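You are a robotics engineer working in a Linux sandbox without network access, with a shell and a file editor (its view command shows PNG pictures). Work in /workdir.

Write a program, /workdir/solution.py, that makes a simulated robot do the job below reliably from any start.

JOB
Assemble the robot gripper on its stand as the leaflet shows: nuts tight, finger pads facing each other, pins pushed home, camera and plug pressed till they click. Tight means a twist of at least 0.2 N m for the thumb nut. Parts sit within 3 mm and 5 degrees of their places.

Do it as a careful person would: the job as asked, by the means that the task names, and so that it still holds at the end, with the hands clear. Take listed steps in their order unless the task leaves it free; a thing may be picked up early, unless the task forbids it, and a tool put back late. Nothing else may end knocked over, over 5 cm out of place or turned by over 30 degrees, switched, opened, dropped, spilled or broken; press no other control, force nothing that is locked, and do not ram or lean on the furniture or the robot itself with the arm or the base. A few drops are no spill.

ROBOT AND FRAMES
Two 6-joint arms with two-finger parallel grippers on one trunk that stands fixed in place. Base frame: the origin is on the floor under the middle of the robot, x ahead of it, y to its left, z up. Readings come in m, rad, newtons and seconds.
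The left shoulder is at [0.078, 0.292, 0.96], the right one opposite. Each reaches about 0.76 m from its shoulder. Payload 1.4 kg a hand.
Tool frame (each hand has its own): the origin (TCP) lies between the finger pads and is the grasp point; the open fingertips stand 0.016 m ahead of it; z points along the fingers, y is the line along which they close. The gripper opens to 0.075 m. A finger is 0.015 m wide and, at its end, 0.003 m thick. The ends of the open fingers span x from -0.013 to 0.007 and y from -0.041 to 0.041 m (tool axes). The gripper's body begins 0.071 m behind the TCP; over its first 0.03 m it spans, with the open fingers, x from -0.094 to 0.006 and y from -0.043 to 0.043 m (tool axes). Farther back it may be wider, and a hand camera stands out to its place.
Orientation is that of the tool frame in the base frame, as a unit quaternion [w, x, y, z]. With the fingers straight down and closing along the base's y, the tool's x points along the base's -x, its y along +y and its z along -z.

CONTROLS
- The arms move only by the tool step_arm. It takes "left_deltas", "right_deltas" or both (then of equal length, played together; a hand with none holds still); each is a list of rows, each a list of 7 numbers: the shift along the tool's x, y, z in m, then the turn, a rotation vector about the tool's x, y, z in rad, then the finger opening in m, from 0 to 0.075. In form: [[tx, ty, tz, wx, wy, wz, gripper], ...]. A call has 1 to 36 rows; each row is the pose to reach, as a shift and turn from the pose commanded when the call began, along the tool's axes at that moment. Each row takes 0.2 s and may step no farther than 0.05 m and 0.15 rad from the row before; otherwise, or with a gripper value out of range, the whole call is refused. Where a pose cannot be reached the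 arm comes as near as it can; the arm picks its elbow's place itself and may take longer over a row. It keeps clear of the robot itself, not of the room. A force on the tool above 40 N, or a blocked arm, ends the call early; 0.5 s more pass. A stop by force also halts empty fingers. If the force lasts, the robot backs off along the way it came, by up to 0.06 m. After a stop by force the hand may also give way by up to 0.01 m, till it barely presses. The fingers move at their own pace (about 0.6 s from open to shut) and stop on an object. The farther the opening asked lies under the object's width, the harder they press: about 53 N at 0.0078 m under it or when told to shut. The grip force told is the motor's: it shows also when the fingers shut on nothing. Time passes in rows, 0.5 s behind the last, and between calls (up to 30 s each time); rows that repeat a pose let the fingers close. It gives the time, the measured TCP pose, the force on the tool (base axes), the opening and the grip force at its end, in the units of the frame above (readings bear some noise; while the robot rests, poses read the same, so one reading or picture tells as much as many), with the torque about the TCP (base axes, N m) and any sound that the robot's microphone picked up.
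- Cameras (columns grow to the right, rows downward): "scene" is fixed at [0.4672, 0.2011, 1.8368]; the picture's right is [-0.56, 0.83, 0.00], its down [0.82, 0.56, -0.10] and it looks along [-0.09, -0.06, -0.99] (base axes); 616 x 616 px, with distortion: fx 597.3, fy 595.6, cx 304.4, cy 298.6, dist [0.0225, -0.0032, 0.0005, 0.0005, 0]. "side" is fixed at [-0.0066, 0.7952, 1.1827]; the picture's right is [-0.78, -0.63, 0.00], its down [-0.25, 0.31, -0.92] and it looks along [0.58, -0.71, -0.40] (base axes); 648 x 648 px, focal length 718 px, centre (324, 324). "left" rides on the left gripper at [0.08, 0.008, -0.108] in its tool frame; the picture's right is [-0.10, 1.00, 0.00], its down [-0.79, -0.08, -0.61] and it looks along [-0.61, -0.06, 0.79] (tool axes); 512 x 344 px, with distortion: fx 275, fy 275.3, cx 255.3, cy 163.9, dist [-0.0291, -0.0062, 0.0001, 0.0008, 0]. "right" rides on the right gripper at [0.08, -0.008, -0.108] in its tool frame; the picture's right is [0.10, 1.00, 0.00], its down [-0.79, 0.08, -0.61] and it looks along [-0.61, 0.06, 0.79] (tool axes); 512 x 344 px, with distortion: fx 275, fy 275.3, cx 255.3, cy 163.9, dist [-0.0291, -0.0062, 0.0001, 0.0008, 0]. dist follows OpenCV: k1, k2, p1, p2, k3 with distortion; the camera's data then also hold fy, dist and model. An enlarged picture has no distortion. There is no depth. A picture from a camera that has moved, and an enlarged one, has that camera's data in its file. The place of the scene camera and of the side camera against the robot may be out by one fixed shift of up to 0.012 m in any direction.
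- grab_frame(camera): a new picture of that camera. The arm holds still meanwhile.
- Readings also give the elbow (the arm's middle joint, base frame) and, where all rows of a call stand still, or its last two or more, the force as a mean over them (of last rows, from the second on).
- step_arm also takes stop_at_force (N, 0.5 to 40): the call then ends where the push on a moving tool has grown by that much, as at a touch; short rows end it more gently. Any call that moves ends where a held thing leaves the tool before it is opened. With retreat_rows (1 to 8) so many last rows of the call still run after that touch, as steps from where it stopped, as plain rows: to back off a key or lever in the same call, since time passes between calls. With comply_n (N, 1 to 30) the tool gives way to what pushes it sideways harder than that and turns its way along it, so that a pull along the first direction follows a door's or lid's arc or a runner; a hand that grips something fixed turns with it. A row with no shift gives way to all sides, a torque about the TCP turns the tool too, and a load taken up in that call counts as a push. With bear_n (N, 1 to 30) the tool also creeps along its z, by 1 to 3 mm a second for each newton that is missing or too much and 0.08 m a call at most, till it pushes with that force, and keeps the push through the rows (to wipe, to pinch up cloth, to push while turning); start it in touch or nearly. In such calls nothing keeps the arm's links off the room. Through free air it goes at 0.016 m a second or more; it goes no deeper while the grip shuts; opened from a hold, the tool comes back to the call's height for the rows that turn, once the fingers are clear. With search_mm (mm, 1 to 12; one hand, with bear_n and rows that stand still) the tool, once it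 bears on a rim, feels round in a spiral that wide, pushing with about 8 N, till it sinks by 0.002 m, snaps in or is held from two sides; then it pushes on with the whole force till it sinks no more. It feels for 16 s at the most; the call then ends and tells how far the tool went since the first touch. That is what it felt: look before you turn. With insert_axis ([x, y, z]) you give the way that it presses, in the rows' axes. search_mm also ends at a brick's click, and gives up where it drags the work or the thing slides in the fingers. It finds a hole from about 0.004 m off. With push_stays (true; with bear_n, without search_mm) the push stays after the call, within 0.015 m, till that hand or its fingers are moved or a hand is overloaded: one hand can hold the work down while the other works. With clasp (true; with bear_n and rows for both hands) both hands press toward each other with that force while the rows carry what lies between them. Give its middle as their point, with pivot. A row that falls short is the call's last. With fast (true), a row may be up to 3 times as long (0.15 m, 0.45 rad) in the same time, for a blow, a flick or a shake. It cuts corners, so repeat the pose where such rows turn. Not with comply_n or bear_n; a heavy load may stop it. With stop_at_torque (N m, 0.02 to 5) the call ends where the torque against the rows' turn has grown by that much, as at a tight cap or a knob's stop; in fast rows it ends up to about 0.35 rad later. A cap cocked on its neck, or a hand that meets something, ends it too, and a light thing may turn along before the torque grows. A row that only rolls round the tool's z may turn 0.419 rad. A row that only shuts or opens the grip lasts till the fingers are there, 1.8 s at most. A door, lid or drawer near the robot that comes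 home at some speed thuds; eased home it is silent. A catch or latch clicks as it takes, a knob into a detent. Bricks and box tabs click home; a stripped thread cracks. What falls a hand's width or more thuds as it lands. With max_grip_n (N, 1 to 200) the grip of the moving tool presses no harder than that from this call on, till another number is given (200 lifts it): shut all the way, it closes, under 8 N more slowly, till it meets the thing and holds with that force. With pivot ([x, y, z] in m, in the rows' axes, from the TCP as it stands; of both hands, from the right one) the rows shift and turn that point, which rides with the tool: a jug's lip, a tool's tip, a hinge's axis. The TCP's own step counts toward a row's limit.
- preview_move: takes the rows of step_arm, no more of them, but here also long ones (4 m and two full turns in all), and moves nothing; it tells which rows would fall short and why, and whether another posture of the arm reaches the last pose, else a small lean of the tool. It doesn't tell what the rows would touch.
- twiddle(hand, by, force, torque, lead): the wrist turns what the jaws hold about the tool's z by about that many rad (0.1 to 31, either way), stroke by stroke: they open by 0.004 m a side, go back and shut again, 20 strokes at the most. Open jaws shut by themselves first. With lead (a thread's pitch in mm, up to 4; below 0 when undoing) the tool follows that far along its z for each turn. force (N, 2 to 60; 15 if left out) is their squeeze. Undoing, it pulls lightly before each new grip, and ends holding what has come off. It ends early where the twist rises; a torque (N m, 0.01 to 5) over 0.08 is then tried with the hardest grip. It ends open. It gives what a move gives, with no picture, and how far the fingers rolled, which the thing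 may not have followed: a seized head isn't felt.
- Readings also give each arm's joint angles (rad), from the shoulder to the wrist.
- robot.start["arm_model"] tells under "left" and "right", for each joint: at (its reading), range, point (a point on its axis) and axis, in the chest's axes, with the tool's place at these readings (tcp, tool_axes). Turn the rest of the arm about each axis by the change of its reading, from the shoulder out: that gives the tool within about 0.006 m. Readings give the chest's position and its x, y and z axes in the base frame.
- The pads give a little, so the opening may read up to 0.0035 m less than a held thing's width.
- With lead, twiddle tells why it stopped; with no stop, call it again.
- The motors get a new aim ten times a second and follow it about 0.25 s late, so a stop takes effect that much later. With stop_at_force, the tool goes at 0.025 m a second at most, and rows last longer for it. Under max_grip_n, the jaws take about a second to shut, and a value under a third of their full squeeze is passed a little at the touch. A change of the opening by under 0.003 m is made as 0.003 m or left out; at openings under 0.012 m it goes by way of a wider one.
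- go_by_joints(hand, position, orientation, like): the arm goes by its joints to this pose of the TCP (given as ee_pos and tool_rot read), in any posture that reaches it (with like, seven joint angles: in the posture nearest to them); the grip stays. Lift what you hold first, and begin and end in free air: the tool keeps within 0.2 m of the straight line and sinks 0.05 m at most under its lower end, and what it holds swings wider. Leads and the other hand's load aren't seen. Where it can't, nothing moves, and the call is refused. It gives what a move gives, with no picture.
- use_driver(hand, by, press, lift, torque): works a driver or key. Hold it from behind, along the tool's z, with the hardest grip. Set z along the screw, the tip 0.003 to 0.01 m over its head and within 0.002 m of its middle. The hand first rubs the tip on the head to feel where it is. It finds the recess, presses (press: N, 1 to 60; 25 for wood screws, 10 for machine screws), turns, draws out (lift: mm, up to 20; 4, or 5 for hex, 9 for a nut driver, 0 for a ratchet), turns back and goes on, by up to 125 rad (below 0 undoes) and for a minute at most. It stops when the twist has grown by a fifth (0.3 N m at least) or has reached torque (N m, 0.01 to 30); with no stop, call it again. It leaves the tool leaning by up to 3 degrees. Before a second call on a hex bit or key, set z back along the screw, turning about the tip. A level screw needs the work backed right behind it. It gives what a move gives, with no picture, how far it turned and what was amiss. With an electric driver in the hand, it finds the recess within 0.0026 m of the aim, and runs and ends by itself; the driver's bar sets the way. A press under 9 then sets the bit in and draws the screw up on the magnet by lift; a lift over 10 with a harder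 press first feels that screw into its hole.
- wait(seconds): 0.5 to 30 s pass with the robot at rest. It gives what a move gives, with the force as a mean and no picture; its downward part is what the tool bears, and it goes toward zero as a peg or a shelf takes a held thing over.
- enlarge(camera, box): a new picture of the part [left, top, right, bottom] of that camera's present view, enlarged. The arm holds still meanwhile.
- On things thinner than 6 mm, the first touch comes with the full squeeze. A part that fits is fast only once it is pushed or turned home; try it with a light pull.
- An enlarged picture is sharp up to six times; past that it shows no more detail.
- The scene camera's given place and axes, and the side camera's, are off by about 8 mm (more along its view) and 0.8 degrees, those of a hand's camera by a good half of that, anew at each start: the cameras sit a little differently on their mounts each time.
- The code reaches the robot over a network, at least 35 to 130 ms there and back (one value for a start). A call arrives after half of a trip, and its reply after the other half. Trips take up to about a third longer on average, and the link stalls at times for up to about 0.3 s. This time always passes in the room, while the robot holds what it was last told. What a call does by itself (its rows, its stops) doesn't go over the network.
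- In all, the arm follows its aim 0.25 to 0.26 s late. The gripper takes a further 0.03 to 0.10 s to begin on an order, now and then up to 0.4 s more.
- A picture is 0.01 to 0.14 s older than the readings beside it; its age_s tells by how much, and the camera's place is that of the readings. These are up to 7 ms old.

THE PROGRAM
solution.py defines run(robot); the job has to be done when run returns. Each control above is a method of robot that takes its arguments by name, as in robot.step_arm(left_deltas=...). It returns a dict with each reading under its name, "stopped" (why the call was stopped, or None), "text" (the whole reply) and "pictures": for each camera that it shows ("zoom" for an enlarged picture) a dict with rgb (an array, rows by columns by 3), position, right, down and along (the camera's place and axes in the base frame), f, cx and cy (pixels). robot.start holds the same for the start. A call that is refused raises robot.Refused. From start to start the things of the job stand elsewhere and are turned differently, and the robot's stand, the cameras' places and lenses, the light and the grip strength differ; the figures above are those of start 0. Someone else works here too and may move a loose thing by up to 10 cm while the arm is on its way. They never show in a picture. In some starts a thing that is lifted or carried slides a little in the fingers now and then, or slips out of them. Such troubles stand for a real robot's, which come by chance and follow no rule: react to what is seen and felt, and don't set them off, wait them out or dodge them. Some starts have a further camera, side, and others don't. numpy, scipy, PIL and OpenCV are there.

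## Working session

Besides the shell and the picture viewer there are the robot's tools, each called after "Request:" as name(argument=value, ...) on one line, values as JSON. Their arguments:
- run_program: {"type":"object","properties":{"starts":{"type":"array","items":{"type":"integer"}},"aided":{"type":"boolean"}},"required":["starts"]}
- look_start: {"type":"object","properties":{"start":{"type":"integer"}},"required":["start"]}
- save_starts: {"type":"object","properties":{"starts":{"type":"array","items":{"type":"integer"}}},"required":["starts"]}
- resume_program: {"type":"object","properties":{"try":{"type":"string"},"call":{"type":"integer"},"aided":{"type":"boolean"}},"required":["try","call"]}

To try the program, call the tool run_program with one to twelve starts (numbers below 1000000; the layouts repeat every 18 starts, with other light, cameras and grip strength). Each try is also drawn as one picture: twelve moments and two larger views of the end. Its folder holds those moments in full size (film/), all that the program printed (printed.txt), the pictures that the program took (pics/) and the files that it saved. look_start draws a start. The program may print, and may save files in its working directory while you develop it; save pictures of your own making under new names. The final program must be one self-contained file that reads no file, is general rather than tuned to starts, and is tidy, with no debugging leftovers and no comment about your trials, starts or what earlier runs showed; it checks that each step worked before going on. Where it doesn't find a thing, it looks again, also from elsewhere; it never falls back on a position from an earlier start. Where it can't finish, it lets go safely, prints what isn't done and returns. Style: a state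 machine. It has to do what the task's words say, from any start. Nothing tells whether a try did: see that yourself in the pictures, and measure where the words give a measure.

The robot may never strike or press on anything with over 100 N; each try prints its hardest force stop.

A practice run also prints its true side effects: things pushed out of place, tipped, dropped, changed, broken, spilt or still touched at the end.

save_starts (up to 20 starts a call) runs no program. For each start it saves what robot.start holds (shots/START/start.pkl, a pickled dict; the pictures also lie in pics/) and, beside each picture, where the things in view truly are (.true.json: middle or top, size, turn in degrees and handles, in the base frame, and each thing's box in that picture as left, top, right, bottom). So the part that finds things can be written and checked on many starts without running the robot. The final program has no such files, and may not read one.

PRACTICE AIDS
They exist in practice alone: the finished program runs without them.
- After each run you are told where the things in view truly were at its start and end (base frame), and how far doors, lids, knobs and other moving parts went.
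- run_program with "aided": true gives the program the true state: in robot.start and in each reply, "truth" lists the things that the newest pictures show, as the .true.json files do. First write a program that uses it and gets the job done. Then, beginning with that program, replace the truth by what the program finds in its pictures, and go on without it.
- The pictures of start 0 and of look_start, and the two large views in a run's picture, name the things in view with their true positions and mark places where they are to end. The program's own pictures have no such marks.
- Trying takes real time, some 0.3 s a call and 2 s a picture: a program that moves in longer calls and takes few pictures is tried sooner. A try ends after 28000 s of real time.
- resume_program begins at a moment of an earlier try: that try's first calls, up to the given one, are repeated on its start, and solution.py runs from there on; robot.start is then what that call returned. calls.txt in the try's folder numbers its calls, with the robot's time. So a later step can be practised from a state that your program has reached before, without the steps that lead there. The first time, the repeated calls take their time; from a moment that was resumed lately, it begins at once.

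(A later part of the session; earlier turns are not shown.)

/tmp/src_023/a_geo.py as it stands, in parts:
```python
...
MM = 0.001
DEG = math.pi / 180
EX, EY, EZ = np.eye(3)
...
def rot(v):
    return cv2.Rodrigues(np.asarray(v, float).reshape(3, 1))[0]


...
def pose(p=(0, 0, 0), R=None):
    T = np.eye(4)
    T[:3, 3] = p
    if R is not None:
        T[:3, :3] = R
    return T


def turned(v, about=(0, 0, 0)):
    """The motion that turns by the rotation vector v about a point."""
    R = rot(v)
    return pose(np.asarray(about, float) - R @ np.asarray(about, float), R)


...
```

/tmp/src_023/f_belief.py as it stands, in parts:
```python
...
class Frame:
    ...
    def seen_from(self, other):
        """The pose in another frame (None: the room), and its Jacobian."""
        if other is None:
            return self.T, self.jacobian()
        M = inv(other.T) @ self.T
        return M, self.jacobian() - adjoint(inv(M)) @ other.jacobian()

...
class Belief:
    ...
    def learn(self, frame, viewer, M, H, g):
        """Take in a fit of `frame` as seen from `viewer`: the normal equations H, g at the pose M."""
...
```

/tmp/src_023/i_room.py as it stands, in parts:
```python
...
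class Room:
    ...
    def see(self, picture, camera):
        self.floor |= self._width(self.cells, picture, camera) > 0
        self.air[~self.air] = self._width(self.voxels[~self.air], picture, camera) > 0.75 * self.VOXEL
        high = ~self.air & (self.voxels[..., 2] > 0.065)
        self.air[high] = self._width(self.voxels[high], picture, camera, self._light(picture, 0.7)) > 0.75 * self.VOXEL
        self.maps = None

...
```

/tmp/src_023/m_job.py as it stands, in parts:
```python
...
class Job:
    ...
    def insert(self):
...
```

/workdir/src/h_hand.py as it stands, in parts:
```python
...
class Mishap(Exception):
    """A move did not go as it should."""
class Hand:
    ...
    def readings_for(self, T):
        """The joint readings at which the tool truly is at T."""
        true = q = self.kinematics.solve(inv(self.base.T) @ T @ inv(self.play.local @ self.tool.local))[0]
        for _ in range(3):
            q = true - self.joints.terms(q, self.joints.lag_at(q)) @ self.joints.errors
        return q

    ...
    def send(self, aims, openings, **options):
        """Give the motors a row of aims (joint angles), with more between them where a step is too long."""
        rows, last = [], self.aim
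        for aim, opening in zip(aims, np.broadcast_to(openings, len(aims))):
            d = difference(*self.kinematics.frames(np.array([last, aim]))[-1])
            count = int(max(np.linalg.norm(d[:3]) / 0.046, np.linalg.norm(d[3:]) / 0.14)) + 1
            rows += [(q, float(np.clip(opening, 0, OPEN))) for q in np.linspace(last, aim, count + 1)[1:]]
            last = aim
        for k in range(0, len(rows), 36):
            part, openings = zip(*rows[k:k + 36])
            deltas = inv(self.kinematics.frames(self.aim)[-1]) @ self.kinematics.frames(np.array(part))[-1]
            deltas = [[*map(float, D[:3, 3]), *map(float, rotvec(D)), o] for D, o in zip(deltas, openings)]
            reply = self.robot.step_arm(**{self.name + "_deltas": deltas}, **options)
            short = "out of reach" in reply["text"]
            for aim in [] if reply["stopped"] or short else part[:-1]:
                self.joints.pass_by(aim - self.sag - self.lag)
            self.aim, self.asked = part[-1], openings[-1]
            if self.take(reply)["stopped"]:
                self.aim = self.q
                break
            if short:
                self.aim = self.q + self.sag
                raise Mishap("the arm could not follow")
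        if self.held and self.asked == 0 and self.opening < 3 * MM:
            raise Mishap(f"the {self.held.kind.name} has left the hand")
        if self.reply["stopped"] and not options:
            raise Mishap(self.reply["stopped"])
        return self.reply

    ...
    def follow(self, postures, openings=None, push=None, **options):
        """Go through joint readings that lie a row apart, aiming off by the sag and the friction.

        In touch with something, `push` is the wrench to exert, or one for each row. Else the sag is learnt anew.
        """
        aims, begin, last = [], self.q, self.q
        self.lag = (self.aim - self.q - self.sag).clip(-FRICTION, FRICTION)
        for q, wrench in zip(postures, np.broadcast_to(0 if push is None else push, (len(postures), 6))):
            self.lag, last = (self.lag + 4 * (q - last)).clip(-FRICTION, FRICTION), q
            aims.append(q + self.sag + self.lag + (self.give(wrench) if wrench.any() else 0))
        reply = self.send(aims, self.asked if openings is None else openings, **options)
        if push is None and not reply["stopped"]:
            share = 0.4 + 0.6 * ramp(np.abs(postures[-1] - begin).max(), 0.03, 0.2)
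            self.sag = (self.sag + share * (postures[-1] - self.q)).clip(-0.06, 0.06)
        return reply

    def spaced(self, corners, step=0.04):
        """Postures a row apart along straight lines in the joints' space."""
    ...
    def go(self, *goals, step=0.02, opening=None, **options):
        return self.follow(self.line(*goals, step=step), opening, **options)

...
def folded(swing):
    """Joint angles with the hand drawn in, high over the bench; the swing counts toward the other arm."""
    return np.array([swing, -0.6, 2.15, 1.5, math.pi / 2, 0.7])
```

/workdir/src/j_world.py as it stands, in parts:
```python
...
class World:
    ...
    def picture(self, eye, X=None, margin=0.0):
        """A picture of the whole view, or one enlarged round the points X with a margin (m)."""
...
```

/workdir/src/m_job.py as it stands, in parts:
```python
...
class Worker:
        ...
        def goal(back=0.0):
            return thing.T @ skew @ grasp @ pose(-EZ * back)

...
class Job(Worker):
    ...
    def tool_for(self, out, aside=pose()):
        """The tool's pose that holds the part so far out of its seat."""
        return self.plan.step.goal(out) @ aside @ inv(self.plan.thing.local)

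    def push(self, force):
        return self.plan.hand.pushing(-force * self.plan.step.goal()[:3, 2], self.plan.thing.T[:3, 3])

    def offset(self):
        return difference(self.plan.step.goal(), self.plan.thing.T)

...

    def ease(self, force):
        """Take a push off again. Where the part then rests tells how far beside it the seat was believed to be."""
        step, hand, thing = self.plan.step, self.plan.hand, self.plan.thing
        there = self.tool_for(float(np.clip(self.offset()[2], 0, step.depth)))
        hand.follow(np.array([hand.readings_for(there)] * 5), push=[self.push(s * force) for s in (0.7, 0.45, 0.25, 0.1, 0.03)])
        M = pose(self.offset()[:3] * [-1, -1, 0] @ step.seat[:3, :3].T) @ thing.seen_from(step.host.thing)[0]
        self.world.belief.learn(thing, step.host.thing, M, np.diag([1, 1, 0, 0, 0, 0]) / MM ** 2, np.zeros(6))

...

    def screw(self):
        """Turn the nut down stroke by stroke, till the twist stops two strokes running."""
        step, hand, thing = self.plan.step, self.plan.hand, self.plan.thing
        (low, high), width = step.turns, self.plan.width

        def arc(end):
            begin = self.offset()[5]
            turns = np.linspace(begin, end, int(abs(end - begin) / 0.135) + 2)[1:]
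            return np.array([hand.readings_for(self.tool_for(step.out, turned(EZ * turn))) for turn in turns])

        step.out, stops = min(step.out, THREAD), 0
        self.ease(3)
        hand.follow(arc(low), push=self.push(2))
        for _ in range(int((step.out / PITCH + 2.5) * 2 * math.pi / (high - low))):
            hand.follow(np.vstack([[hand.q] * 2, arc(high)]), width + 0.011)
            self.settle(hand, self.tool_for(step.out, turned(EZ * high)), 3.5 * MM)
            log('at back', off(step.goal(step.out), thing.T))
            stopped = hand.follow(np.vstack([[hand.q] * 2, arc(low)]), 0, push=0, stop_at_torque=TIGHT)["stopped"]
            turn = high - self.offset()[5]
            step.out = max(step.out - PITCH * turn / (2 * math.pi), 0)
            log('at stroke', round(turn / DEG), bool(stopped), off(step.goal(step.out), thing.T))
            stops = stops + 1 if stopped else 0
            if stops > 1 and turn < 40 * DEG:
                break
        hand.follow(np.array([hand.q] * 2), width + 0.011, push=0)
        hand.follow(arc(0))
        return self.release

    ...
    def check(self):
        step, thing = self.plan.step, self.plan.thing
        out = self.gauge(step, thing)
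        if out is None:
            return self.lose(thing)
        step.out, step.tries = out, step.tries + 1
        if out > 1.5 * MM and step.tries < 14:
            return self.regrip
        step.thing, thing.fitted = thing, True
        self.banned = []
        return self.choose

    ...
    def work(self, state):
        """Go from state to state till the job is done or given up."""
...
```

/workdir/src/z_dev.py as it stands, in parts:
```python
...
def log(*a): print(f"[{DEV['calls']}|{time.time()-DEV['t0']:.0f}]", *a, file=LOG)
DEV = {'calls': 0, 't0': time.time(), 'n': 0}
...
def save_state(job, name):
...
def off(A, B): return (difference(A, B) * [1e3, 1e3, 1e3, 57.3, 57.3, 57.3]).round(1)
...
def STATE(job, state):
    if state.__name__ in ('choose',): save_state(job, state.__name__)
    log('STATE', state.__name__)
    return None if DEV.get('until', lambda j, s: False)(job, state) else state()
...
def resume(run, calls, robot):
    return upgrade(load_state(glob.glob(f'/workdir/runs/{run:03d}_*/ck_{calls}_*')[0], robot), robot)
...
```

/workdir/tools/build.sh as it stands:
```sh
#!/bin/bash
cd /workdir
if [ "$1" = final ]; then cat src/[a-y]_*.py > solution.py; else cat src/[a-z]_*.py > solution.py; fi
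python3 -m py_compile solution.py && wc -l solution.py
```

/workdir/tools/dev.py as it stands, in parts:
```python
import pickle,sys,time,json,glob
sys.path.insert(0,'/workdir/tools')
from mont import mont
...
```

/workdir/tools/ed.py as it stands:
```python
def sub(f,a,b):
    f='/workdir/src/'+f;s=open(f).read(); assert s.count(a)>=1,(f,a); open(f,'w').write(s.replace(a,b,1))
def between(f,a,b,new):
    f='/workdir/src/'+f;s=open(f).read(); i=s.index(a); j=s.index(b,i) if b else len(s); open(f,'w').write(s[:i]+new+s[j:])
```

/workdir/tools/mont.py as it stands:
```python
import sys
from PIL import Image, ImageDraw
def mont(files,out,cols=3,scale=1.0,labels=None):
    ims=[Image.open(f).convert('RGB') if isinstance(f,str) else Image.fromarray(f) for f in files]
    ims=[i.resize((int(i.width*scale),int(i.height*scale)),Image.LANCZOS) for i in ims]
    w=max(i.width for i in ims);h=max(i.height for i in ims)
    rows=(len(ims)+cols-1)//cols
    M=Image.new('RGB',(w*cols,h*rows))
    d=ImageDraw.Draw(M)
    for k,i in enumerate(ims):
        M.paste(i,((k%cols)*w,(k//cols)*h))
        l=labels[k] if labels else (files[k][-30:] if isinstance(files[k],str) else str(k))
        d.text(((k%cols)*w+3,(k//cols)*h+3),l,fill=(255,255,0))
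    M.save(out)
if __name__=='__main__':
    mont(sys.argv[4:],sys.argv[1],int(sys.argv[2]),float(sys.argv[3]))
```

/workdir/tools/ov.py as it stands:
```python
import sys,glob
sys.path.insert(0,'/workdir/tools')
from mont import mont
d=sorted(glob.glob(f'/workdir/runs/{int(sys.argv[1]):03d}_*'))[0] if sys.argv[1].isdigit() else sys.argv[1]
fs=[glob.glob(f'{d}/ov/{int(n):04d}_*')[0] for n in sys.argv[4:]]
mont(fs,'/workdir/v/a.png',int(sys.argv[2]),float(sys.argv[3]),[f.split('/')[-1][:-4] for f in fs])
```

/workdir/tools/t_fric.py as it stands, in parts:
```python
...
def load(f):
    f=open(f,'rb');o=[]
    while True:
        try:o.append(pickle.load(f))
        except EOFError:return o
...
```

```bash
cd /workdir; sed 's/  */ /g' runs/027_start0/log.txt | awk -F'[][|]' '($3>=107 && $3<=157) || ($3>=190&&$3<=200)|| ($3>=211&&$3<=218)' | grep -vE "fit#.*(body|nut|bracket|spacer|finger)" | cut -c1-150; sed 's/  */ /g' runs/027_start0/log.txt | awk -F'[][|]' '($3>=20 && $3<=24)' | cut -c1-150
```

```text
[708|107] mv r 2 [-10.1 -3.6 5.9 0. -0.8 0.9 0. ] F [-4.9, -3.8, -2.0] M [0.06, 0.11, 0.01] o 14.0 52.3 
[708|107] at more [ 2.9 0.1 13.8 1. -1.1 -1. ]
[708|107] STATE press
[709|110] mv r 5 [16.4 2.3 -0.3 -0.3 4.2 -2.8 0. ] F [0.2, 0.4, -0.7] M [-0.01, 0.0, 0.0] o 14.0 53.3 
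[710|112] mv r 3 [-11.1 -1.6 9. 0.1 0.1 0.1 0. ] F [-3.1, -1.8, -0.6] M [0.03, -0.04, -0.03] o 14.0 53.0 
[710|112] at [ 0. -0.6 1.8 -0.5 0. 0.1]
[711|113] mv r 1 [-26.1 -2.3 4.3 0.3 -4.8 2.9 0. ] F [-10.7, -7.0, -1.0] M [0.08, -0.03, -0.07] o 14.0 52.9 
[711|113] at 4 [ 1.1 -0.6 -0.3 -0.4 -0.1 0.4]
[712|115] mv r 1 [-26.5 3.7 -1.7 -0.5 -4.8 2.9 0. ] F [-11.9, -7.3, -2.5] M [0.13, 0.06, 0.03] o 14.0 53.0 
[712|115] at 8 [ 1.3 0.5 -1.7 0.5 -0.2 0. ]
[713|116] mv r 1 [-18.8 -1.5 9.3 0.5 -3.5 2.8 0. ] F [-10.8, -0.4, 0.3] M [0.0, 0.05, -0.09] o 14.0 52.6 
[713|116] at 12 [ 1.6 1.5 -2.7 0.7 -0.4 -0. ]
[714|118] mv r 1 [-24.5 -1.7 6. 0.4 -4.2 2.8 0. ] F [-14.4, 0.3, 1.0] M [0.13, 0.0, -0.06] o 14.0 53.0 
[714|118] at 16 [ 2.2 1.8 -4.1 0.7 -0.6 0.2]
[715|119] mv r 1 [-29.2 -1.1 2.6 0.2 -4.5 3.4 0. ] F [-18.5, -1.8, -2.2] M [0.07, 0.02, -0.09] o 14.0 52.9 
[715|119] at 20 [ 2.6 3. -5.4 1. -0.5 0.1]
[716|122] mv r 5 [111.6 -11.3 -50.9 -1.4 20.9 -14.2 0. ] F [4.1, 5.7, -0.5] M [-0.04, 0.06, -0.01] o 14.0 53.4 
[717|122] examine lock pin 0.43 sur 0 0.58 [-0. 8.9 1.5 10.6 0. 0.1]
[717|122] fit#80 right pin6 sup 0.72 like 0.71 shown 35 sur 0 z3.4 d [-0. 0.3 -0.3 0.6 -0. -0. ] sd 2.3 2.3
[721|125] fit#85 right plate4 sup 0.41 like 0.61 shown 96 sur 0 z2.0 d [-0.1 -0. -0.1 0.1 0.1 0. ] sd 0.4 0.5
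[721|125] fit#86 right stand0 sup 0.53 like 0.50 shown 144 sur 0 z2.0 d [-0.1 0.1 -0. 0. -0. 0. ] sd 0.3 0.2
[721|125] at [-0. 8.2 3. 10.5 -0.1 0.1]
[722|131] mv r 14 [-62.6 -8.7 15.9 1.1 -1.2 7.8 0. ] F [-9.0, -1.6, -2.1] M [0.02, 0.21, 0.15] o 13.9 53.3 
[723|133] mv r 2 [36. 1.5 -4.4 -0.8 6.7 -5.3 0. ] F [-0.3, 4.8, 1.1] M [-0.02, -0.01, -0.09] o 13.9 52.6 
[723|133] at 5 [ 2.6 0.9 -0.4 0.2 -0.2 0.1]
[724|135] mv r 1 [-32.5 -1.4 4. -0.2 -6. 3.2 0. ] F [-4.6, 5.8, -0.5] M [-0.05, 0.14, -0.05] o 14.0 53.0 
[724|135] at 10 [ 2.4 1. -1.8 0.5 -0.3 0.2]
[725|136] mv r 1 [-32.4 -1.5 4.9 -0.1 -5.8 3.4 0. ] F [-5.8, 8.7, 2.9] M [-0.1, 0.18, -0.04] o 13.9 53.0 
[725|136] at 14 [ 2.1 2. -2.7 1. -0.4 -0.3]
[726|139] mv r 1 [-32.3 -1.7 5.7 0.1 -5.7 3.5 0. ] F [-1.4, -0.2, -1.0] M [-0.01, 0.12, 0.02] o 14.0 53.2 STOP stopped in row 1 (right hand): the arm 
[726|139] MISHAP stopped in row 1 (right hand): the arm was blocked; the commanded pose is now the measured one
[726|139] STATE recover
[727|141] mv r 3 [-1.8 -0.4 -3.5 0.1 0.1 0. 0. ] F [-3.22, -3.0, -1.78] M [-0.04, 0.09, 0.03] o 13.9 52.9 stops so far: 1
[727|141] STATE release
[728|143] mv r 3 [ 0. 0. 0. 0. 0. 0. 25.9] F [0.04, 0.87, 0.15] M [0.04, -0.03, -0.02] o 26.0 0.2 stops so far: 1
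[729|145] mv r 4 [ -2.9 0.7 -30.1 0.5 -1.1 0.3 25.9] F [1.6, 2.5, -1.4] M [0.07, -0.04, 0.05] o 25.9 0.1 stops so far: 1
[729|145] STATE check
[734|147] fit#93 right plate4 sup 0.28 like 0.62 shown 98 sur 0 z2.2 d [-0.1 0. 0. 0. -0. 0. ] sd 0.4 0.5
[734|147] fit#94 right stand0 sup 0.60 like 0.50 shown 96 sur 0 z2.2 d [-0.1 -0.1 -0. -0. 0. 0. ] sd 0.3 0.1
[735|147] fit#95 right pin6 sup 0.45 like 0.96 shown 86 sur 1 z3.4 d [ 0.1 0. 1.1 -0. 0.2 0.3] sd 2.6 1.0
[735|147] seat [ 0.1 -0. 4.7 0. 0.2 0.3] 0.7055815138924392
[736|150] mv r 28 [ 212.3 -452.3 -260.2 24.8 13.8 97.9 25.9] F [1.0, 1.1, -0.8] M [-0.06, 0.05, -0.05] o 25.9 0.1 stops so far: 1
[737|152] mv l 12 [145.6 22.8 -11.7 4.8 5.9 88.2 48.2] F [1.6, 0.1, 2.1] M [0.02, 0.01, 0.01] o 48.1 0.1 stops so far: 1
[737|152] route 2 0.4
[738|153] mv l 9 [-258.7 -179.1 69.9 8. -16.7 42.6 75. ] F [-4.3, 2.6, -1.9] M [0.01, 0.0, 0.03] o 75.0 0.0 stops so far: 1
[744|156] fit#102 left stand0 sup 0.74 like 0.47 shown 94 sur 2 z2.6 d [-0.2 0.1 -0. 0. 0.1 0. ] sd 0.3 0.1
[745|156] fit#103 left pin6 sup 0.58 like 0.91 shown 86 sur 10 z4.7 d [-0.1 -0.5 -2.2 1.1 -0.2 0. ] sd 0.8 0.9
[745|156] seat [-0. -0.5 2.6 1.2 -0. 0.3] 0.23202901889501346
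[745|156] STATE regrip
[777|191] mv r 14 [-64.1 -7.6 15.6 0.9 -2.5 7.7 0. ] F [-10.1, -3.2, -1.5] M [0.09, 0.19, 0.2] o 14.0 53.1 stops so far: 1
[778|193] mv r 2 [35.3 2.3 -4.1 -0.9 6.6 -4.9 0. ] F [-0.1, 4.2, 1.8] M [0.0, 0.08, -0.03] o 14.0 53.3 stops so far: 1
[778|193] at 5 [ 2. 0.9 0.9 -0.3 -0.3 0.3]
[779|195] mv r 1 [-34.7 -2.1 0.6 -0.2 -6.2 3.2 0. ] F [-14.3, -5.4, -1.9] M [0.06, 0.07, -0.13] o 14.0 53.0 stops so far: 1
[779|195] at 10 [ 2.2 0.9 -0.2 0. -0.2 0.3]
[780|196] mv r 1 [-30.6 -0.3 6.6 -0.2 -5.6 3.2 0. ] F [-10.3, 2.6, 0.3] M [-0.06, 0.16, -0.13] o 14.0 53.1 stops so far: 1
[780|196] at 14 [ 2.2 1.9 -1.3 0.3 -0.5 0.2]
[781|198] mv r 1 [-30.5 -2.6 6.4 0.2 -5.6 3.3 0. ] F [-22.5, -6.3, -1.5] M [0.0, 0.2, -0.08] o 14.0 52.9 stops so far: 1
[781|198] at 19 [ 2.5 2. -2.4 0.6 -0.5 0. ]
[782|199] mv r 1 [-32. -1.5 6.3 0.3 -5.6 3.5 0. ] F [-26.1, -4.7, -0.2] M [0.09, 0.27, -0.2] o 14.0 53.4 stops so far: 1
[782|199] at 24 [ 2.8 2.4 -4.2 1. -0.5 0. ]
[789|212] mv r 13 [-67.7 -3.8 -1.7 -0.1 -13.5 7.7 0. ] F [-8.6, 0.1, -0.8] M [0.05, 0.23, 0.09] o 14.0 52.5 stops so far: 1
[790|213] mv r 1 [26.5 -4.7 -5.3 -0.6 6.7 -4.1 0. ] F [-4.1, 2.4, 1.0] M [-0.06, 0.06, -0.04] o 14.0 52.9 stops so far: 1
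[790|213] at 6 [ 1.1 0.1 2.2 -0.1 -0.1 0.1]
[791|215] mv r 1 [-34.3 -3.3 9.3 0.4 -6.5 3.4 0. ] F [-17.7, -8.3, -2.2] M [0.02, 0.06, -0.03] o 14.0 53.3 stops so far: 1
[791|215] at 11 [ 1.3 0.3 0.7 0.3 -0.2 0.2]
[792|217] mv r 1 [-37.3 -1.5 5.4 -0.2 -6.6 3.9 0. ] F [-0.1, 1.4, -0.1] M [-0.01, 0.05, -0.01] o 14.0 52.5 STOP stopped in row 1 (right hand): the arm
[792|217] MISHAP stopped in row 1 (right hand): the arm was blocked; the commanded pose is now the measured one
[792|217] STATE recover
[596|20] fit#15 left finger14 sup 0.64 like 0.81 shown 317 sur 2 z2.4 d [ 0.2 -0.4 -0.2 0.2 -0. -0.1] sd 0.9 0.4
[596|20] servo [ 2.6 -0.4 -0.3 0.1 0.4 0.1]
[597|20] mv l 1 [ 0.2 -6.4 -3.3 0.4 0.1 0.5 25. ] F [10.1, 1.2, -0.9] M [-0.01, 0.06, 0.05] o 25.0 0.1 
[598|21] fit#16 left finger14 sup 0.59 like 0.89 shown 317 sur 4 z2.5 d [ 0.1 -0.2 0.9 -0. 0. -0. ] sd 0.5 0.4
[598|21] servo [-1.2 0.2 -1.3 -0.1 -0.1 -0. ]
[599|21] mv l 4 [ 2.4 5.6 32.6 -0.6 0.2 -0.3 25. ] F [-4.2, -0.5, -0.2] M [0.01, -0.05, -0.03] o 25.0 0.0 
[600|22] fit#17 left finger14 sup 0.64 like 0.81 shown 301 sur 9 z2.2 d [ 0.3 0.3 -1. 0.1 -0.1 -0. ] sd 0.7 0.4
[600|22] servo [-1.1 0.7 4.5 -0. -0.3 -0.2]
[601|22] mv l 1 [-0.6 -0. 4.4 0.2 -0.2 -0.5 25. ] F [-4.9, -0.8, -0.3] M [-0.02, 0.02, -0.01] o 25.0 0.1 
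[602|23] mv l 1 [-0.3 0.1 0.3 0.3 -0. 0.3 25. ] F [3.9, 0.1, 0.4] M [0.0, 0.0, 0.02] o 25.0 0.2 
[603|23] fit#18 left finger14 sup 0.59 like 0.80 shown 302 sur 3 z2.1 d [ 0.1 -0.3 0.4 -0. -0. -0.1] sd 0.5 0.3
[603|23] servo [-0.2 0.6 -0.7 0.1 0.3 0.1]
[604|24] mv l 3 [-0. -0.7 0.3 -0. -0.2 -0.1 0. ] F [0.29, 0.34, 0.45] M [-0.04, 0.11, -0.02] o 21.7 53.1 
[605|24] mv l 3 [-1.5 0. 0.3 -0. -0.4 0. 25. ] F [-0.49, 0.08, 0.24] M [0.04, -0.02, 0.03] o 24.7 0.1 
[605|24] STATE back_off
```

```bash
cd /workdir; export OMP_NUM_THREADS=1; cat > /tmp/t.py <<'EOF'
import pickle,numpy as np
np.set_printoptions(precision=3,suppress=True,linewidth=200)
f=open('/workdir/runs/027_start0/moves.pkl','rb')
while 1:
    try: m=pickle.load(f)
    except EOFError: break
    e=m['aims'][-1]-m['q']
    if np.abs(e).max()>0.1 or m['stop']: print(m['call'],'aim-q',e,'moved',(m['q']-m['before'][1]), 'STOP' if m['stop'] else '')
EOF
python3 /tmp/t.py | head -40; grep -E "^(71[0-6]|72[3-7]|79[0-2])\b" runs/027_start0/calls.txt | cut -c1-100;  tail -3 runs/027_start0/calls.txt | cut -c1-200
```

```text
713 aim-q [-0.051  0.005 -0.054 -0.146  0.114  0.003] moved [-0.001  0.001 -0.005  0.002  0.005  0.004] 
714 aim-q [-0.068 -0.003 -0.051 -0.214  0.154 -0.002] moved [-0.002  0.006 -0.012  0.009  0.002  0.   ] 
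715 aim-q [-0.084 -0.016 -0.059 -0.267  0.197  0.003] moved [-0.002 -0.004  0.005 -0.008  0.    -0.006] 
722 aim-q [-0.043 -0.005 -0.037 -0.131  0.122  0.012] moved [-0.053  0.158 -0.357  0.323 -0.139  0.034] 
724 aim-q [-0.043  0.013 -0.057 -0.128  0.099 -0.002] moved [-0.001  0.005 -0.008  0.001  0.004 -0.   ] 
725 aim-q [-0.063  0.021 -0.09  -0.186  0.154 -0.002] moved [-0.003 -0.012  0.023 -0.022  0.001  0.001] 
767 aim-q [-0.042 -0.017 -0.023 -0.147  0.087  0.013] moved [-0.002  0.006 -0.01   0.006  0.002 -0.   ] 
768 aim-q [-0.06  -0.028 -0.029 -0.209  0.128  0.011] moved [-0.001 -0.003  0.003 -0.004  0.002  0.002] 
769 aim-q [-0.077 -0.033 -0.037 -0.259  0.167  0.015] moved [-0.002  0.001 -0.001 -0.004  0.003 -0.004] 
777 aim-q [-0.036 -0.019 -0.015 -0.131  0.093  0.015] moved [-0.049  0.143 -0.321  0.293 -0.124  0.03 ] 
779 aim-q [-0.037 -0.016 -0.021 -0.138  0.074  0.001] moved [-0.002 -0.004  0.011 -0.012  0.003 -0.004] 
780 aim-q [-0.057 -0.012 -0.033 -0.217  0.123 -0.002] moved [-0.002  0.001 -0.004  0.     0.003  0.003] 
781 aim-q [-0.078 -0.01  -0.051 -0.282  0.176 -0.   ] moved [-0.002 -0.006  0.014 -0.015  0.003 -0.002] 
782 aim-q [-0.099 -0.01  -0.07  -0.347  0.226  0.003] moved [-0.001 -0.001  0.003 -0.007  0.004 -0.003] 
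789 aim-q [-0.038 -0.025 -0.007 -0.156  0.094  0.013] moved [-0.001 -0.007  0.017 -0.021  0.022  0.015] 
791 aim-q [-0.055 -0.    -0.047 -0.143  0.09  -0.001] moved [-0.001  0.001 -0.    -0.004  0.006 -0.001] 
833 aim-q [-0.04  -0.009 -0.03  -0.139  0.096  0.009] moved [-0.003  0.002 -0.002 -0.001 -0.     0.001] 
834 aim-q [-0.058 -0.015 -0.033 -0.202  0.136  0.007] moved [-0.001  0.003 -0.006  0.002  0.004  0.002] 
835 aim-q [-0.075 -0.023 -0.043 -0.256  0.174  0.009] moved [-0.002 -0.001  0.001 -0.006  0.004 -0.002] 
842 aim-q [-0.038 -0.018 -0.009 -0.133  0.093  0.011] moved [-0.048  0.149 -0.337  0.305 -0.124  0.036] 
844 aim-q [-0.042 -0.012 -0.003 -0.155  0.079 -0.005] moved [-0.002  0.007 -0.018  0.01   0.002 -0.   ] 
845 aim-q [-0.06  -0.011 -0.031 -0.213  0.133  0.   ] moved [-0.003 -0.01   0.025 -0.022  0.002 -0.005] 
846 aim-q [-0.078 -0.011 -0.043 -0.285  0.187  0.005] moved [-0.002  0.002 -0.005 -0.002  0.002 -0.005] 
847 aim-q [-0.098 -0.018 -0.046 -0.367  0.237  0.007] moved [-0.002  0.003 -0.006  0.002  0.005  0.003] 
854 aim-q [-0.036 -0.016 -0.018 -0.146  0.104  0.014] moved [-0.     0.005 -0.012  0.003  0.02   0.018] 
856 aim-q [-0.048 -0.014 -0.03  -0.158  0.103  0.005] moved [-0.004 -0.021  0.039 -0.033 -0.003  0.004] 
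857 aim-q [-0.066 -0.003 -0.054 -0.236  0.165  0.003] moved [-0.002 -0.001  0.006 -0.009  0.003 -0.003] 
710 814.3 s step_arm
711 815.1 s step_arm
712 815.9 s step_arm
713 816.7 s step_arm
714 817.5 s step_arm
715 818.2 s step_arm
716 819.8 s step_arm
723 824.9 s step_arm
724 825.6 s step_arm
725 826.5 s step_arm
726 827.8 s step_arm
727 828.9 s step_arm
790 886.2 s step_arm
791 887.1 s step_arm
792 888.4 s step_arm
856 948.1 s step_arm
857 948.8 s step_arm
858 950.3 s step_arm
```

```bash
cd /workdir; cat > /tmp/e.py <<'EOF'
import sys; sys.path.insert(0,'/workdir/tools')
from ed import *
sub('h_hand.py',"""        if self.reply["stopped"] and not options:
            raise Mishap(self.reply["stopped"])
""","")
sub('h_hand.py',"""        if push is None and not reply["stopped"]:
""","""        if reply["stopped"] and not options and not np.any(push):
            raise Mishap(reply["stopped"])
        if push is None and not reply["stopped"]:
""")
between('m_job.py','    def ease(self','    def screw(self):','''    def bear(self, out, begin, end):
        """Change the push on the part from one force to another, in rows too short to pass for a blocked arm."""
        hand, forces = self.plan.hand, np.linspace(begin, end, int(abs(end - begin) / (1.2 if end > begin else 4)) + 3)[1:]
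        postures = np.array([hand.readings_for(self.tool_for(out))] * len(forces))
        return hand.follow(postures, push=[self.push(force) for force in forces])

    def ease(self, force):
        """Take a push off again. Where the part then rests tells how far beside it the seat was believed to be."""
        step, thing = self.plan.step, self.plan.thing
        self.bear(float(np.clip(self.offset()[2], 0, step.depth)), force, 0.7)
        M = pose(self.offset()[:3] * [-1, -1, 0] @ step.seat[:3, :3].T) @ thing.seen_from(step.host.thing)[0]
        self.world.belief.learn(thing, step.host.thing, M, np.diag([1, 1, 0, 0, 0, 0]) / MM ** 2, np.zeros(6))
        log('at ease', off(step.goal(), thing.T))

    def press(self):
        """Push the part home, harder and with a little rocking if it sticks."""
        step, hand, thing = self.plan.step, self.plan.hand, self.plan.thing
        clicks = hand.clicks
        self.ease(3)
        hand.go(self.tool_for(0), step=0.004, push=self.push(1))
        log('at', off(step.goal(), thing.T))
        for share in (1, 1.2, 1.4):
            if share > 1:
                rocking = [turned(rot(EZ * k * math.pi / 3) @ EX * 1.5 * DEG, EZ * step.depth / 2) for k in range(12)]
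                self.bear(0, 1, 5)
                hand.go(*[self.tool_for(0, aside) for aside in rocking], push=self.push(5))
            forces = np.linspace(1 if share == 1 else 5, share * step.push, 2 + step.push // 6)
            for before, force in zip(forces, forces[1:]):
                if self.bear(0, before, force)["stopped"]:
                    force = 1
                log('at', round(force), off(step.goal(), thing.T))
                step.clicked |= hand.clicks > clicks
                if force == 1 or step.clicked or np.linalg.norm(hand.force) > 32:
                    break
            self.ease(force)
            if step.clicked or self.offset()[2] < 2 * MM and not step.clicks:
                break
        return self.release

''')
sub('m_job.py',"        if out > 1.5 * MM and step.tries < 14:","        if (out > 1.5 * MM or step.clicks and not step.clicked) and step.tries < 14:")
EOF
python3 /tmp/e.py; tools/build.sh
cat > exp.py <<'EOF'
job=resume(22,574,robot);w=job.world
w.room.see(w.picture(w.scene),w.scene.frame.T)
DEV['rec']=1
h=w.hands[1]; h.follow(h.spaced([h.q,folded(-1.05)]))
job.steps[9].push=4
DEV['until']=lambda j,s: j.mishaps>2 or s.__name__ in('put_back','regrip') or DEV['calls']>1300
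job.work(job.choose)
save_state(job,'end')
EOF
```

```text
2661 solution.py
```

Request:
resume_program(try="022_start0", call=574)

```text
start 0: the program ran to its end; ended at 1238 s after 813 calls; force stops 0; side effects: none; picture: runs/028_start0/film.png
truly, at the start (base frame, m): spacer plate middle [0.4, 0.417, 0.726], turned -7.0 degrees; camera bracket middle [0.389, -0.04, 0.725], turned 3.0 degrees; gripper body middle [0.431, 0.262, 0.753], turned -99.0 degrees; padded finger middle [0.411, 0.126, 0.754], turned 141.0 degrees; lock pin middle [0.564, -0.01, 0.727], turned -71.0 degrees; padded finger middle [0.692, 0.403, 0.754], turned 162.0 degrees; lock pin middle [0.562, -0.069, 0.727], turned -103.0 degrees; thumb nut middle [0.362, 0.255, 0.733], turned -11.0 degrees; thumb nut middle [0.557, -0.13, 0.733], turned 170.0 degrees; wrist camera middle [0.551, 0.172, 0.736], turned -168.0 degrees; link plug middle [0.507, -0.204, 0.727], turned 125.0 degrees; stem middle [0.38, -0.335, 0.744], turned -90.0 degrees; pop shield middle [0.5, -0.309, 0.812], turned -90.0 degrees; cast foot middle [0.459, -0.44, 0.735], turned -90.0 degrees; shock cradle middle [0.39, -0.255, 0.74], turned -90.0 degrees; microphone body middle [0.385, -0.645, 0.755], turned -90.0 degrees
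truly, at the end (base frame, m): spacer plate middle [0.485, 0.11, 0.768], turned 90.0 degrees; camera bracket middle [0.458, 0.11, 0.779], turned -90.0 degrees; gripper body middle [0.485, 0.11, 0.817], turned -90.0 degrees; padded finger middle [0.485, 0.125, 0.864], turned -90.0 degrees; lock pin middle [0.435, 0.121, 0.791], turned -96.0 degrees; padded finger middle [0.485, 0.094, 0.864], turned 91.0 degrees; lock pin middle [0.474, 0.093, 0.84], turned -90.0 degrees; thumb nut middle [0.485, 0.167, 0.805], turned -123.0 degrees; thumb nut middle [0.485, 0.053, 0.805], turned -134.0 degrees; wrist camera middle [0.335, 0.173, 0.736], turned -179.0 degrees; link plug middle [0.507, -0.204, 0.727], turned 125.0 degrees; pop shield middle [0.5, -0.309, 0.812], turned -90.0 degrees; stem middle [0.38, -0.335, 0.744], turned -90.0 degrees; shock cradle middle [0.39, -0.255, 0.74], turned -90.0 degrees; battery middle [0.5, -0.243, 0.749], turned -90.0 degrees; cast foot middle [0.459, -0.44, 0.735], turned -90.0 degrees
Not done: the lock pin is not fitted.
Not done: the wrist camera is not fitted.
Not done: the link plug is not fitted.
```

```bash
cd /workdir; cat > tools/br.sh <<'EOF'
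#!/bin/bash
# br.sh RUN [fromtime] : brief story
cat /workdir/runs/$(printf %03d $1)_*/log.txt | awk -F'[][|]' -v t=${2:-0} -v e=${3:-99999} '!/^\[/ || ($3>=t && $3<=e)' | grep -E "PLAN|STATE| at |seat|down|STOP|Error|File|sound|click|MISHAP" | sed -E 's/  */ /g; s/^\[[0-9]*\|([0-9]*)\] STATE (choose|take|enter|check)/\1 \2/; s/^\[[0-9]*\|[0-9]*\] //; s/STATE //; s/\[ /[/g; s/ \]/]/g; s/^at //; s/(\.[0-9][0-9])[0-9]+/\1/g; s/^mv .* (STOP|o [0-9.]* [0-9.]*) /mv /' | cut -c1-150 | awk '/ choose$/ {print ""} {printf "%s; ", $0}'; echo
EOF
chmod +x tools/br.sh; tools/br.sh 28
```

```text
5 choose; find; 
12 choose; PLAN padded finger left 14.1 True take [0.63 0.11 -0.76] leave [-0.00 -0.64 -0.76] [0.48 0.09 0.83]; 16 take; back_off; 
26 choose; PLAN padded finger left 17.3 True take [0.63 0.11 -0.76] leave [-0.00 -0.64 -0.76] [0.48 0.09 0.83]; 29 take; carry; bring; 45 enter; peck [0. 0.] [-0.48 0.11] [-0.5 0.1 17.6 -0.1 -0. -0.1]; more [-0.5 0.3 17.3 -0.1 -0. 0.1]; peck [0.75 -0.25] [0.10 -0.78] [1.5 0. 17.9 0.1 -0.3 0.1]; peck [1. 0.75] [0.93 1.33] [1.3 1.6 18. 0. -0.1 -0.1]; peck [1.5 -0.5] [1.34 -0.40] [1.4 0. 17.6 0.2 -0.1 -0.1]; more [0.4 0.1 17.4 -0. 0.1 -0.]; peck [-1.5 0.75] [-1.80 0.91] [-0.9 0.2 17.1 0. -0.2 -0.1]; more [-0.7 -0.1 8.7 -0.1 -0.4 -0.]; press; ease [-0.5 -0.2 4.8 -0. -0. -0.5]; [-1.1 -0.3 0.6 -0.2 0.1 -0.3]; 4 [-0.3 0.3 -2.9 0.2 -0.1 -0.2]; 8 [-0.1 0.4 -3.1 0.1 -0.1 -0.]; ease [-1.1 -0.2 1.4 0.1 0. -0.3]; release; 90 check; seat [0. 0.1 -0.1 -0. -0.3 0.1] 0.29; 
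91 choose; PLAN lock pin right 1.8 True take [0.62 -0.15 -0.76] leave [0.64 -0.00 -0.76] [0.49 0.09 0.84]; 93 take; carry; bring; carry; bring; 119 enter; peck [0. 0.] [0.51 -0.42] [0.5 -0.3 22.8 0.8 -0.4 -0.5]; press; ease [1.7 -0.1 18.5 0.3 -0.2 -0.4]; [-0. -0.6 0.6 0.1 -0.3 -0.5]; 4 [2.8 -0.1 -2.7 -0. -0.3 0.]; ease [0.7 -0.7 0.2 -0.1 0. -0.]; release; 138 check; seat [0.1 -0. 4.2 0.2 0.2 0.2] 0.93; seat [0. -0.5 0.5 1.5 -0. 0.3] 0.21; 
149 choose; PLAN lock pin left 1.9 True take [0.60 0.21 -0.76] leave [0.64 -0.00 -0.76] [0.49 0.12 0.84]; 152 take; carry; bring; carry; bring; 175 enter; peck [0. 0.] [0.38 1.77] [5.8 13.6 18.3 2.7 0. 1.4]; press; ease [0.4 0.3 18. 0. -0.2 0.3]; [-1.4 -8. 15. -2.7 -1.3 -1.3]; 6 [-2.1 -8.4 13. -2.7 -0.9 -1.4]; 10 [-2.5 -7.7 11.6 -2.2 -0.7 -1.2]; 15 [-2.8 -8.7 9.3 -1.9 -0.5 -0.8]; mv stopped in row 5 (left hand): the arm was blocked; the commanded pose is now the measured one stops so far: 1; 1 [-0.9 -16.5 15.8 -4. -1.2 -1.2]; ease [-0.1 6. 12.8 0. 0.1 0.]; 10 [-4.6 0.4 2.8 0.2 0.4 -0.9]; 14 [-4.5 0.4 0.1 0.2 0.1 -0.1]; mv stopped in row 5 (left hand): the arm was blocked; the commanded pose is now the measured one stops so far: 2; 1 [-4.7 -12.4 11.3 -2.6 -0.6 -1.9]; ease [0.9 12. 5. 0.7 0.5 0.7]; 11 [-2.1 12.2 -5.5 2.5 0.8 0.1]; 16 [-2.1 16.9 -11.2 3.5 1.4 0.8]; 22 [-1.4 23.7 -15.1 4.9 1.4 1.1]; 28 [-1.2 25.3 -16.3 5. 1.4 1.4]; ease [2.5 13.4 -7.3 1.3 1.1 1.2]; release; 263 check; seat [0. 0. 0. 0. 0. 0.] 2.5; seat [0. 0. 0. 0. 0. 0.] 2.5; seat [0. 0. 0. 0. 0. 0.] 2.5; 
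274 choose; find; MISHAP the arm could not follow; recover; 
310 choose; find; MISHAP the arm could not follow; recover; 
346 choose; find; 
546 choose; 
548 choose; find; 
706 choose; 
```

```bash
cd /workdir; sed 's/  */ /g' runs/028_start0/log.txt | awk -F'[][|]' '($3>=104 && $3<=120) || ($3>=160&&$3<=188)' | grep -vE "fit#.*(nut|bracket|plate|finger|stand)|route" | cut -c1-130
```

```text
[679|104] fit#51 right pin6 sup 0.65 like 0.97 shown 104 sur 4 z5.5 d [-1. -0.9 0.1 -0. 0. -0.1] sd 0.8 0.4
[679|104] servo [-2. 2.4 0.2 -0.4 -0.2 -0.1]
[680|104] mv r 1 [-0. 4.2 -1.2 -0.5 -0.2 -0.4 37. ] F [-1.7, -0.5, 0.5] M [-0.03, 0.02, -0.02] o 36.5 0.0 
[681|105] fit#52 right pin6 sup 0.67 like 0.99 shown 105 sur 1 z5.4 d [-0.8 -0.1 -0.1 0. 0.1 -0.1] sd 0.6 0.4
[681|105] servo [ 0.4 0.3 -0. -0.1 0.1 0.2]
[682|105] mv r 3 [-2.6 -3.6 22.3 0.2 -0. 0.5 37. ] F [-1.4, -1.0, 0.4] M [-0.02, 0.02, 0.0] o 36.5 0.0 
[683|106] fit#53 right pin6 sup 0.44 like 0.76 shown 95 sur 0 z5.3 d [-0.3 -0.2 -0.1 -0. 0. -0. ] sd 0.7 0.4
[683|106] servo [ 1.2 1.3 4.7 -0.2 -0.1 0.1]
[684|106] mv r 1 [ 0.5 0.4 3.9 -0.1 -0.1 0. 37. ] F [-2.6, -2.0, 1.0] M [-0.05, 0.06, -0.03] o 36.5 0.0 
[685|106] fit#54 right pin6 sup 0.38 like 0.70 shown 92 sur 1 z5.4 d [-0.5 -0.4 -0.3 -0. -0. -0. ] sd 0.6 0.4
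[685|106] servo [ 0.2 0.4 0.4 0.1 -0.1 -0.2]
[686|107] mv r 3 [ 0.3 -0.6 -0.7 0. 0.1 0. 0. ] F [-1.75, -1.07, 0.32] M [0.01, -0.02, -0.01] o 14.2 52.9 
[687|109] mv r 5 [-26.6 3.6 -32.1 -0.4 -0.4 0.1 0. ] F [3.1, 1.9, -1.8] M [0.03, -0.05, -0.06] o 14.2 52.7 
[687|109] STATE carry
[688|109] examine lock pin 0.48 sur 0 0.71 [ 0.1 -14.6 0. -16.4 -0.1 -0.1]
[688|109] fit#55 right pin6 sup 0.80 like 1.00 shown 27 sur 0 z3.4 d [-0. -0.2 -0.1 -0.2 0. 0.1] sd 3.0 1.5
[688|109] STATE bring
[689|112] mv r 11 [ 92.5 128.4 -161.2 -9. -16.1 -10.3 0. ] F [-3.2, -4.0, 1.0] M [-0.01, 0.07, 0.0] o 14.2 53.3 
[690|113] examine lock pin 0.49 sur 0 0.65 [ 0.1 14.3 4.2 16.5 -0. -0. ]
[690|113] fit#56 right pin6 sup 0.72 like 0.98 shown 40 sur 0 z3.7 d [ 0. 0.1 0.4 0. -0. 0.1] sd 1.7 1.0
[690|113] STATE carry
[690|113] examine lock pin 0.66 sur 0 0.70 [-0. -0.1 0.6 -0.4 0. -0.1]
[690|113] fit#57 right pin6 sup 0.67 like 0.98 shown 40 sur 0 z3.7 d [ 0. 0.1 0.2 0. -0. 0.1] sd 1.4 1.0
[690|113] STATE bring
[691|115] mv r 6 [-8.5 -7.1 5.9 -0.1 17. 1. 0. ] F [-3.5, -4.8, -0.3] M [-0.02, -0.01, -0.02] o 14.2 53.2 
[692|116] examine lock pin 0.53 sur 0 0.54 [ 0. 0.1 0.3 -0. -0. -0.1]
[693|116] fit#58 right pin6 sup 0.66 like 0.67 shown 42 sur 0 z4.9 d [-0.1 0.1 0.3 0.1 0.1 0.1] sd 1.2 1.0
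[697|118] fit#62 right body2 sup 0.64 like 0.81 shown 453 sur 3 z2.4 d [ 0.4 -0.2 0.1 -0.2 -0.1 -0. ] sd 0.6 0.2
[698|119] STATE enter
[699|120] mv r 2 [-6.1 1. 7.5 0. 0.5 -0.4 0. ] F [-3.9, -6.3, 0.1] M [0.03, -0.04, -0.01] o 14.2 52.9 
[700|120] examine lock pin 0.51 sur 0 0.54 [ 0. 0.5 -0.5 1. -0. -0. ]
[750|160] mv l 1 [-0. -0.4 0.2 0.1 0. 0. 37. ] F [4.1, -3.4, -0.4] M [0.05, 0.06, 0.02] o 37.0 0.0 
[751|160] mv l 1 [-3.6 -0.6 -4.3 0.3 -0.2 -0.1 37. ] F [5.7, -5.6, -2.0] M [0.04, 0.12, -0.06] o 37.0 0.2 
[752|160] mv l 1 [-0.2 0.8 0.9 -0. 0. -0.1 37. ] F [-0.5, -0.1, -0.7] M [0.04, 0.01, -0.01] o 37.0 0.0 
[753|161] fit#103 left pin7 sup 0.48 like 0.92 shown 90 sur 2 z5.4 d [-0.2 0.1 0. 0. -0.1 0. ] sd 0.6 0.4
[753|161] servo [-0.2 0.7 0.5 0.2 -0.1 -0.2]
[754|162] mv l 3 [-0.2 -0.4 -0.5 -0.1 0.1 0.1 0. ] F [2.14, -1.77, 0.14] M [-0.02, 0.0, 0.0] o 14.2 52.9 
[755|163] mv l 5 [-22.7 -1.6 -28.1 0.3 -0.1 0. 0. ] F [-4.8, 3.7, -0.2] M [-0.03, -0.08, 0.07] o 14.2 52.3 
[755|163] STATE carry
[756|164] examine lock pin 0.67 sur 0 0.70 [-0.1 0.1 0.9 -0.3 0. -0. ]
[756|164] fit#104 left pin7 sup 0.73 like 0.86 shown 38 sur 0 z3.4 d [ 0.1 0.6 0.6 0.4 -0.1 0. ] sd 2.3 1.6
[756|164] STATE bring
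[757|167] mv l 13 [ 15.8 180.9 -112.9 11.6 -0. 15.2 0. ] F [-3.6, 1.0, 1.4] M [0.04, 0.06, -0.03] o 14.2 53.5 
[758|168] examine lock pin 0.59 sur 0 0.78 [ -0. -13.9 1.3 -16.3 0.1 0. ]
[758|168] fit#105 left pin7 sup 0.81 like 1.00 shown 28 sur 1 z3.4 d [ 0.2 0.6 -2.3 1. 0. 0.1] sd 3.3 1.7
[758|168] STATE carry
[758|168] examine lock pin 0.77 sur 0 0.85 [-0. -4.9 0.2 -5.7 0. -0. ]
[759|169] fit#106 left pin7 sup 0.87 like 1.00 shown 27 sur 0 z5.3 d [ 0.1 -0.3 0.1 -0.3 -0. 0. ] sd 1.9 1.4
[759|169] STATE bring
[760|170] mv l 4 [ 4.1 -4. -6.7 0.2 -14.8 0.5 0. ] F [-0.2, 0.4, 2.4] M [0.01, 0.09, -0.06] o 14.2 53.0 
[761|171] examine lock pin 0.73 sur 0 0.78 [-0.1 -4.4 0.5 -5. 0. -0. ]
[762|172] fit#107 left pin7 sup 0.69 like 1.00 shown 27 sur 0 z5.4 d [ 0.1 -0.1 -0. -0.2 -0. 0.1] sd 1.7 1.3
[763|172] fit#108 left pin6 sup 0.56 like 1.00 shown 76 sur 1 z5.9 d [ 0.4 -0.1 0.4 0. 0.1 0.2] sd 1.0 0.7
[767|174] fit#112 left body2 sup 0.56 like 0.85 shown 460 sur 2 z2.4 d [-0. -0.7 0.1 0. -0. 0. ] sd 0.5 0.2
[768|175] STATE enter
[769|176] mv l 2 [-9.4 3.6 9.8 -0.1 -0.3 -0.4 0. ] F [2.6, -1.9, -0.6] M [0.1, 0.06, 0.04] o 14.2 53.1 
[770|176] examine lock pin 0.71 sur 0 0.76 [-0. -5. 0. -5.8 0. -0. ]
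[771|177] fit#116 left pin7 sup 0.72 like 0.97 shown 27 sur 0 z5.4 d [ 0. -0. 0.1 -0. -0. 0. ] sd 1.7 1.3
[772|177] fit#117 left pin6 sup 0.57 like 1.00 shown 86 sur 1 z5.8 d [ 0.1 0.1 0.2 -0. 0.1 0.2] sd 0.6 0.7
[776|179] fit#121 left body2 sup 0.56 like 0.84 shown 462 sur 1 z2.2 d [ 0. -0.2 0.1 0. -0. 0.1] sd 0.3 0.2
[777|180] fit#125 left pin7 sup 0.73 like 0.97 shown 28 sur 0 z5.4 d [-0. -0. 0.1 -0. -0. 0. ] sd 1.6 1.2
[777|180] fit#126 left body2 sup 0.56 like 0.83 shown 464 sur 1 z2.2 d [ 0. -0.2 0.1 0. -0. 0. ] sd 0.2 0.1
[777|180] servo [ 0.8 -0.3 0.6 -0.4 -0.1 0.2]
[778|181] mv l 2 [ 2.2 -1.7 -0.7 -0.2 -0.1 0.1 0. ] F [-2.2, 1.1, 2.9] M [0.02, 0.05, 0.02] o 14.2 52.8 
[779|182] mv l 1 [-2.2 -0.1 0.7 -0.1 -0.1 -0.2 0. ] F [-1.6, 0.2, 0.3] M [0.02, -0.01, -0.02] o 14.2 53.0 
[780|183] mv l 3 [-3.9 1.1 5. 0.1 -0.1 0. 0. ] F [-0.7, 0.5, -0.3] M [0.01, -0.01, 0.03] o 14.2 53.7 
[781|184] mv l 1 [-14.2 -4.7 1.1 0.4 -3. -1.4 0. ] F [2.8, -1.4, -0.9] M [0.02, 0.01, 0.05] o 14.2 53.3 
[781|184] at peck [0. 0.] [0.381 1.773] [ 5.8 13.6 18.3 2.7 0. 1.4]
[781|184] STATE press
[782|186] mv l 2 [ 6. 5.6 7.3 -0.5 2.5 1.2 0. ] F [-1.0, 0.0, -0.4] M [0.01, 0.01, 0.0] o 14.2 53.2 
[782|186] at ease [ 0.4 0.3 18. 0. -0.2 0.3]
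```

```bash
cd /workdir; python3 tools/ov.py 28 3 0.8 55 56 58 104 105 125
```

```text
(no output)
```

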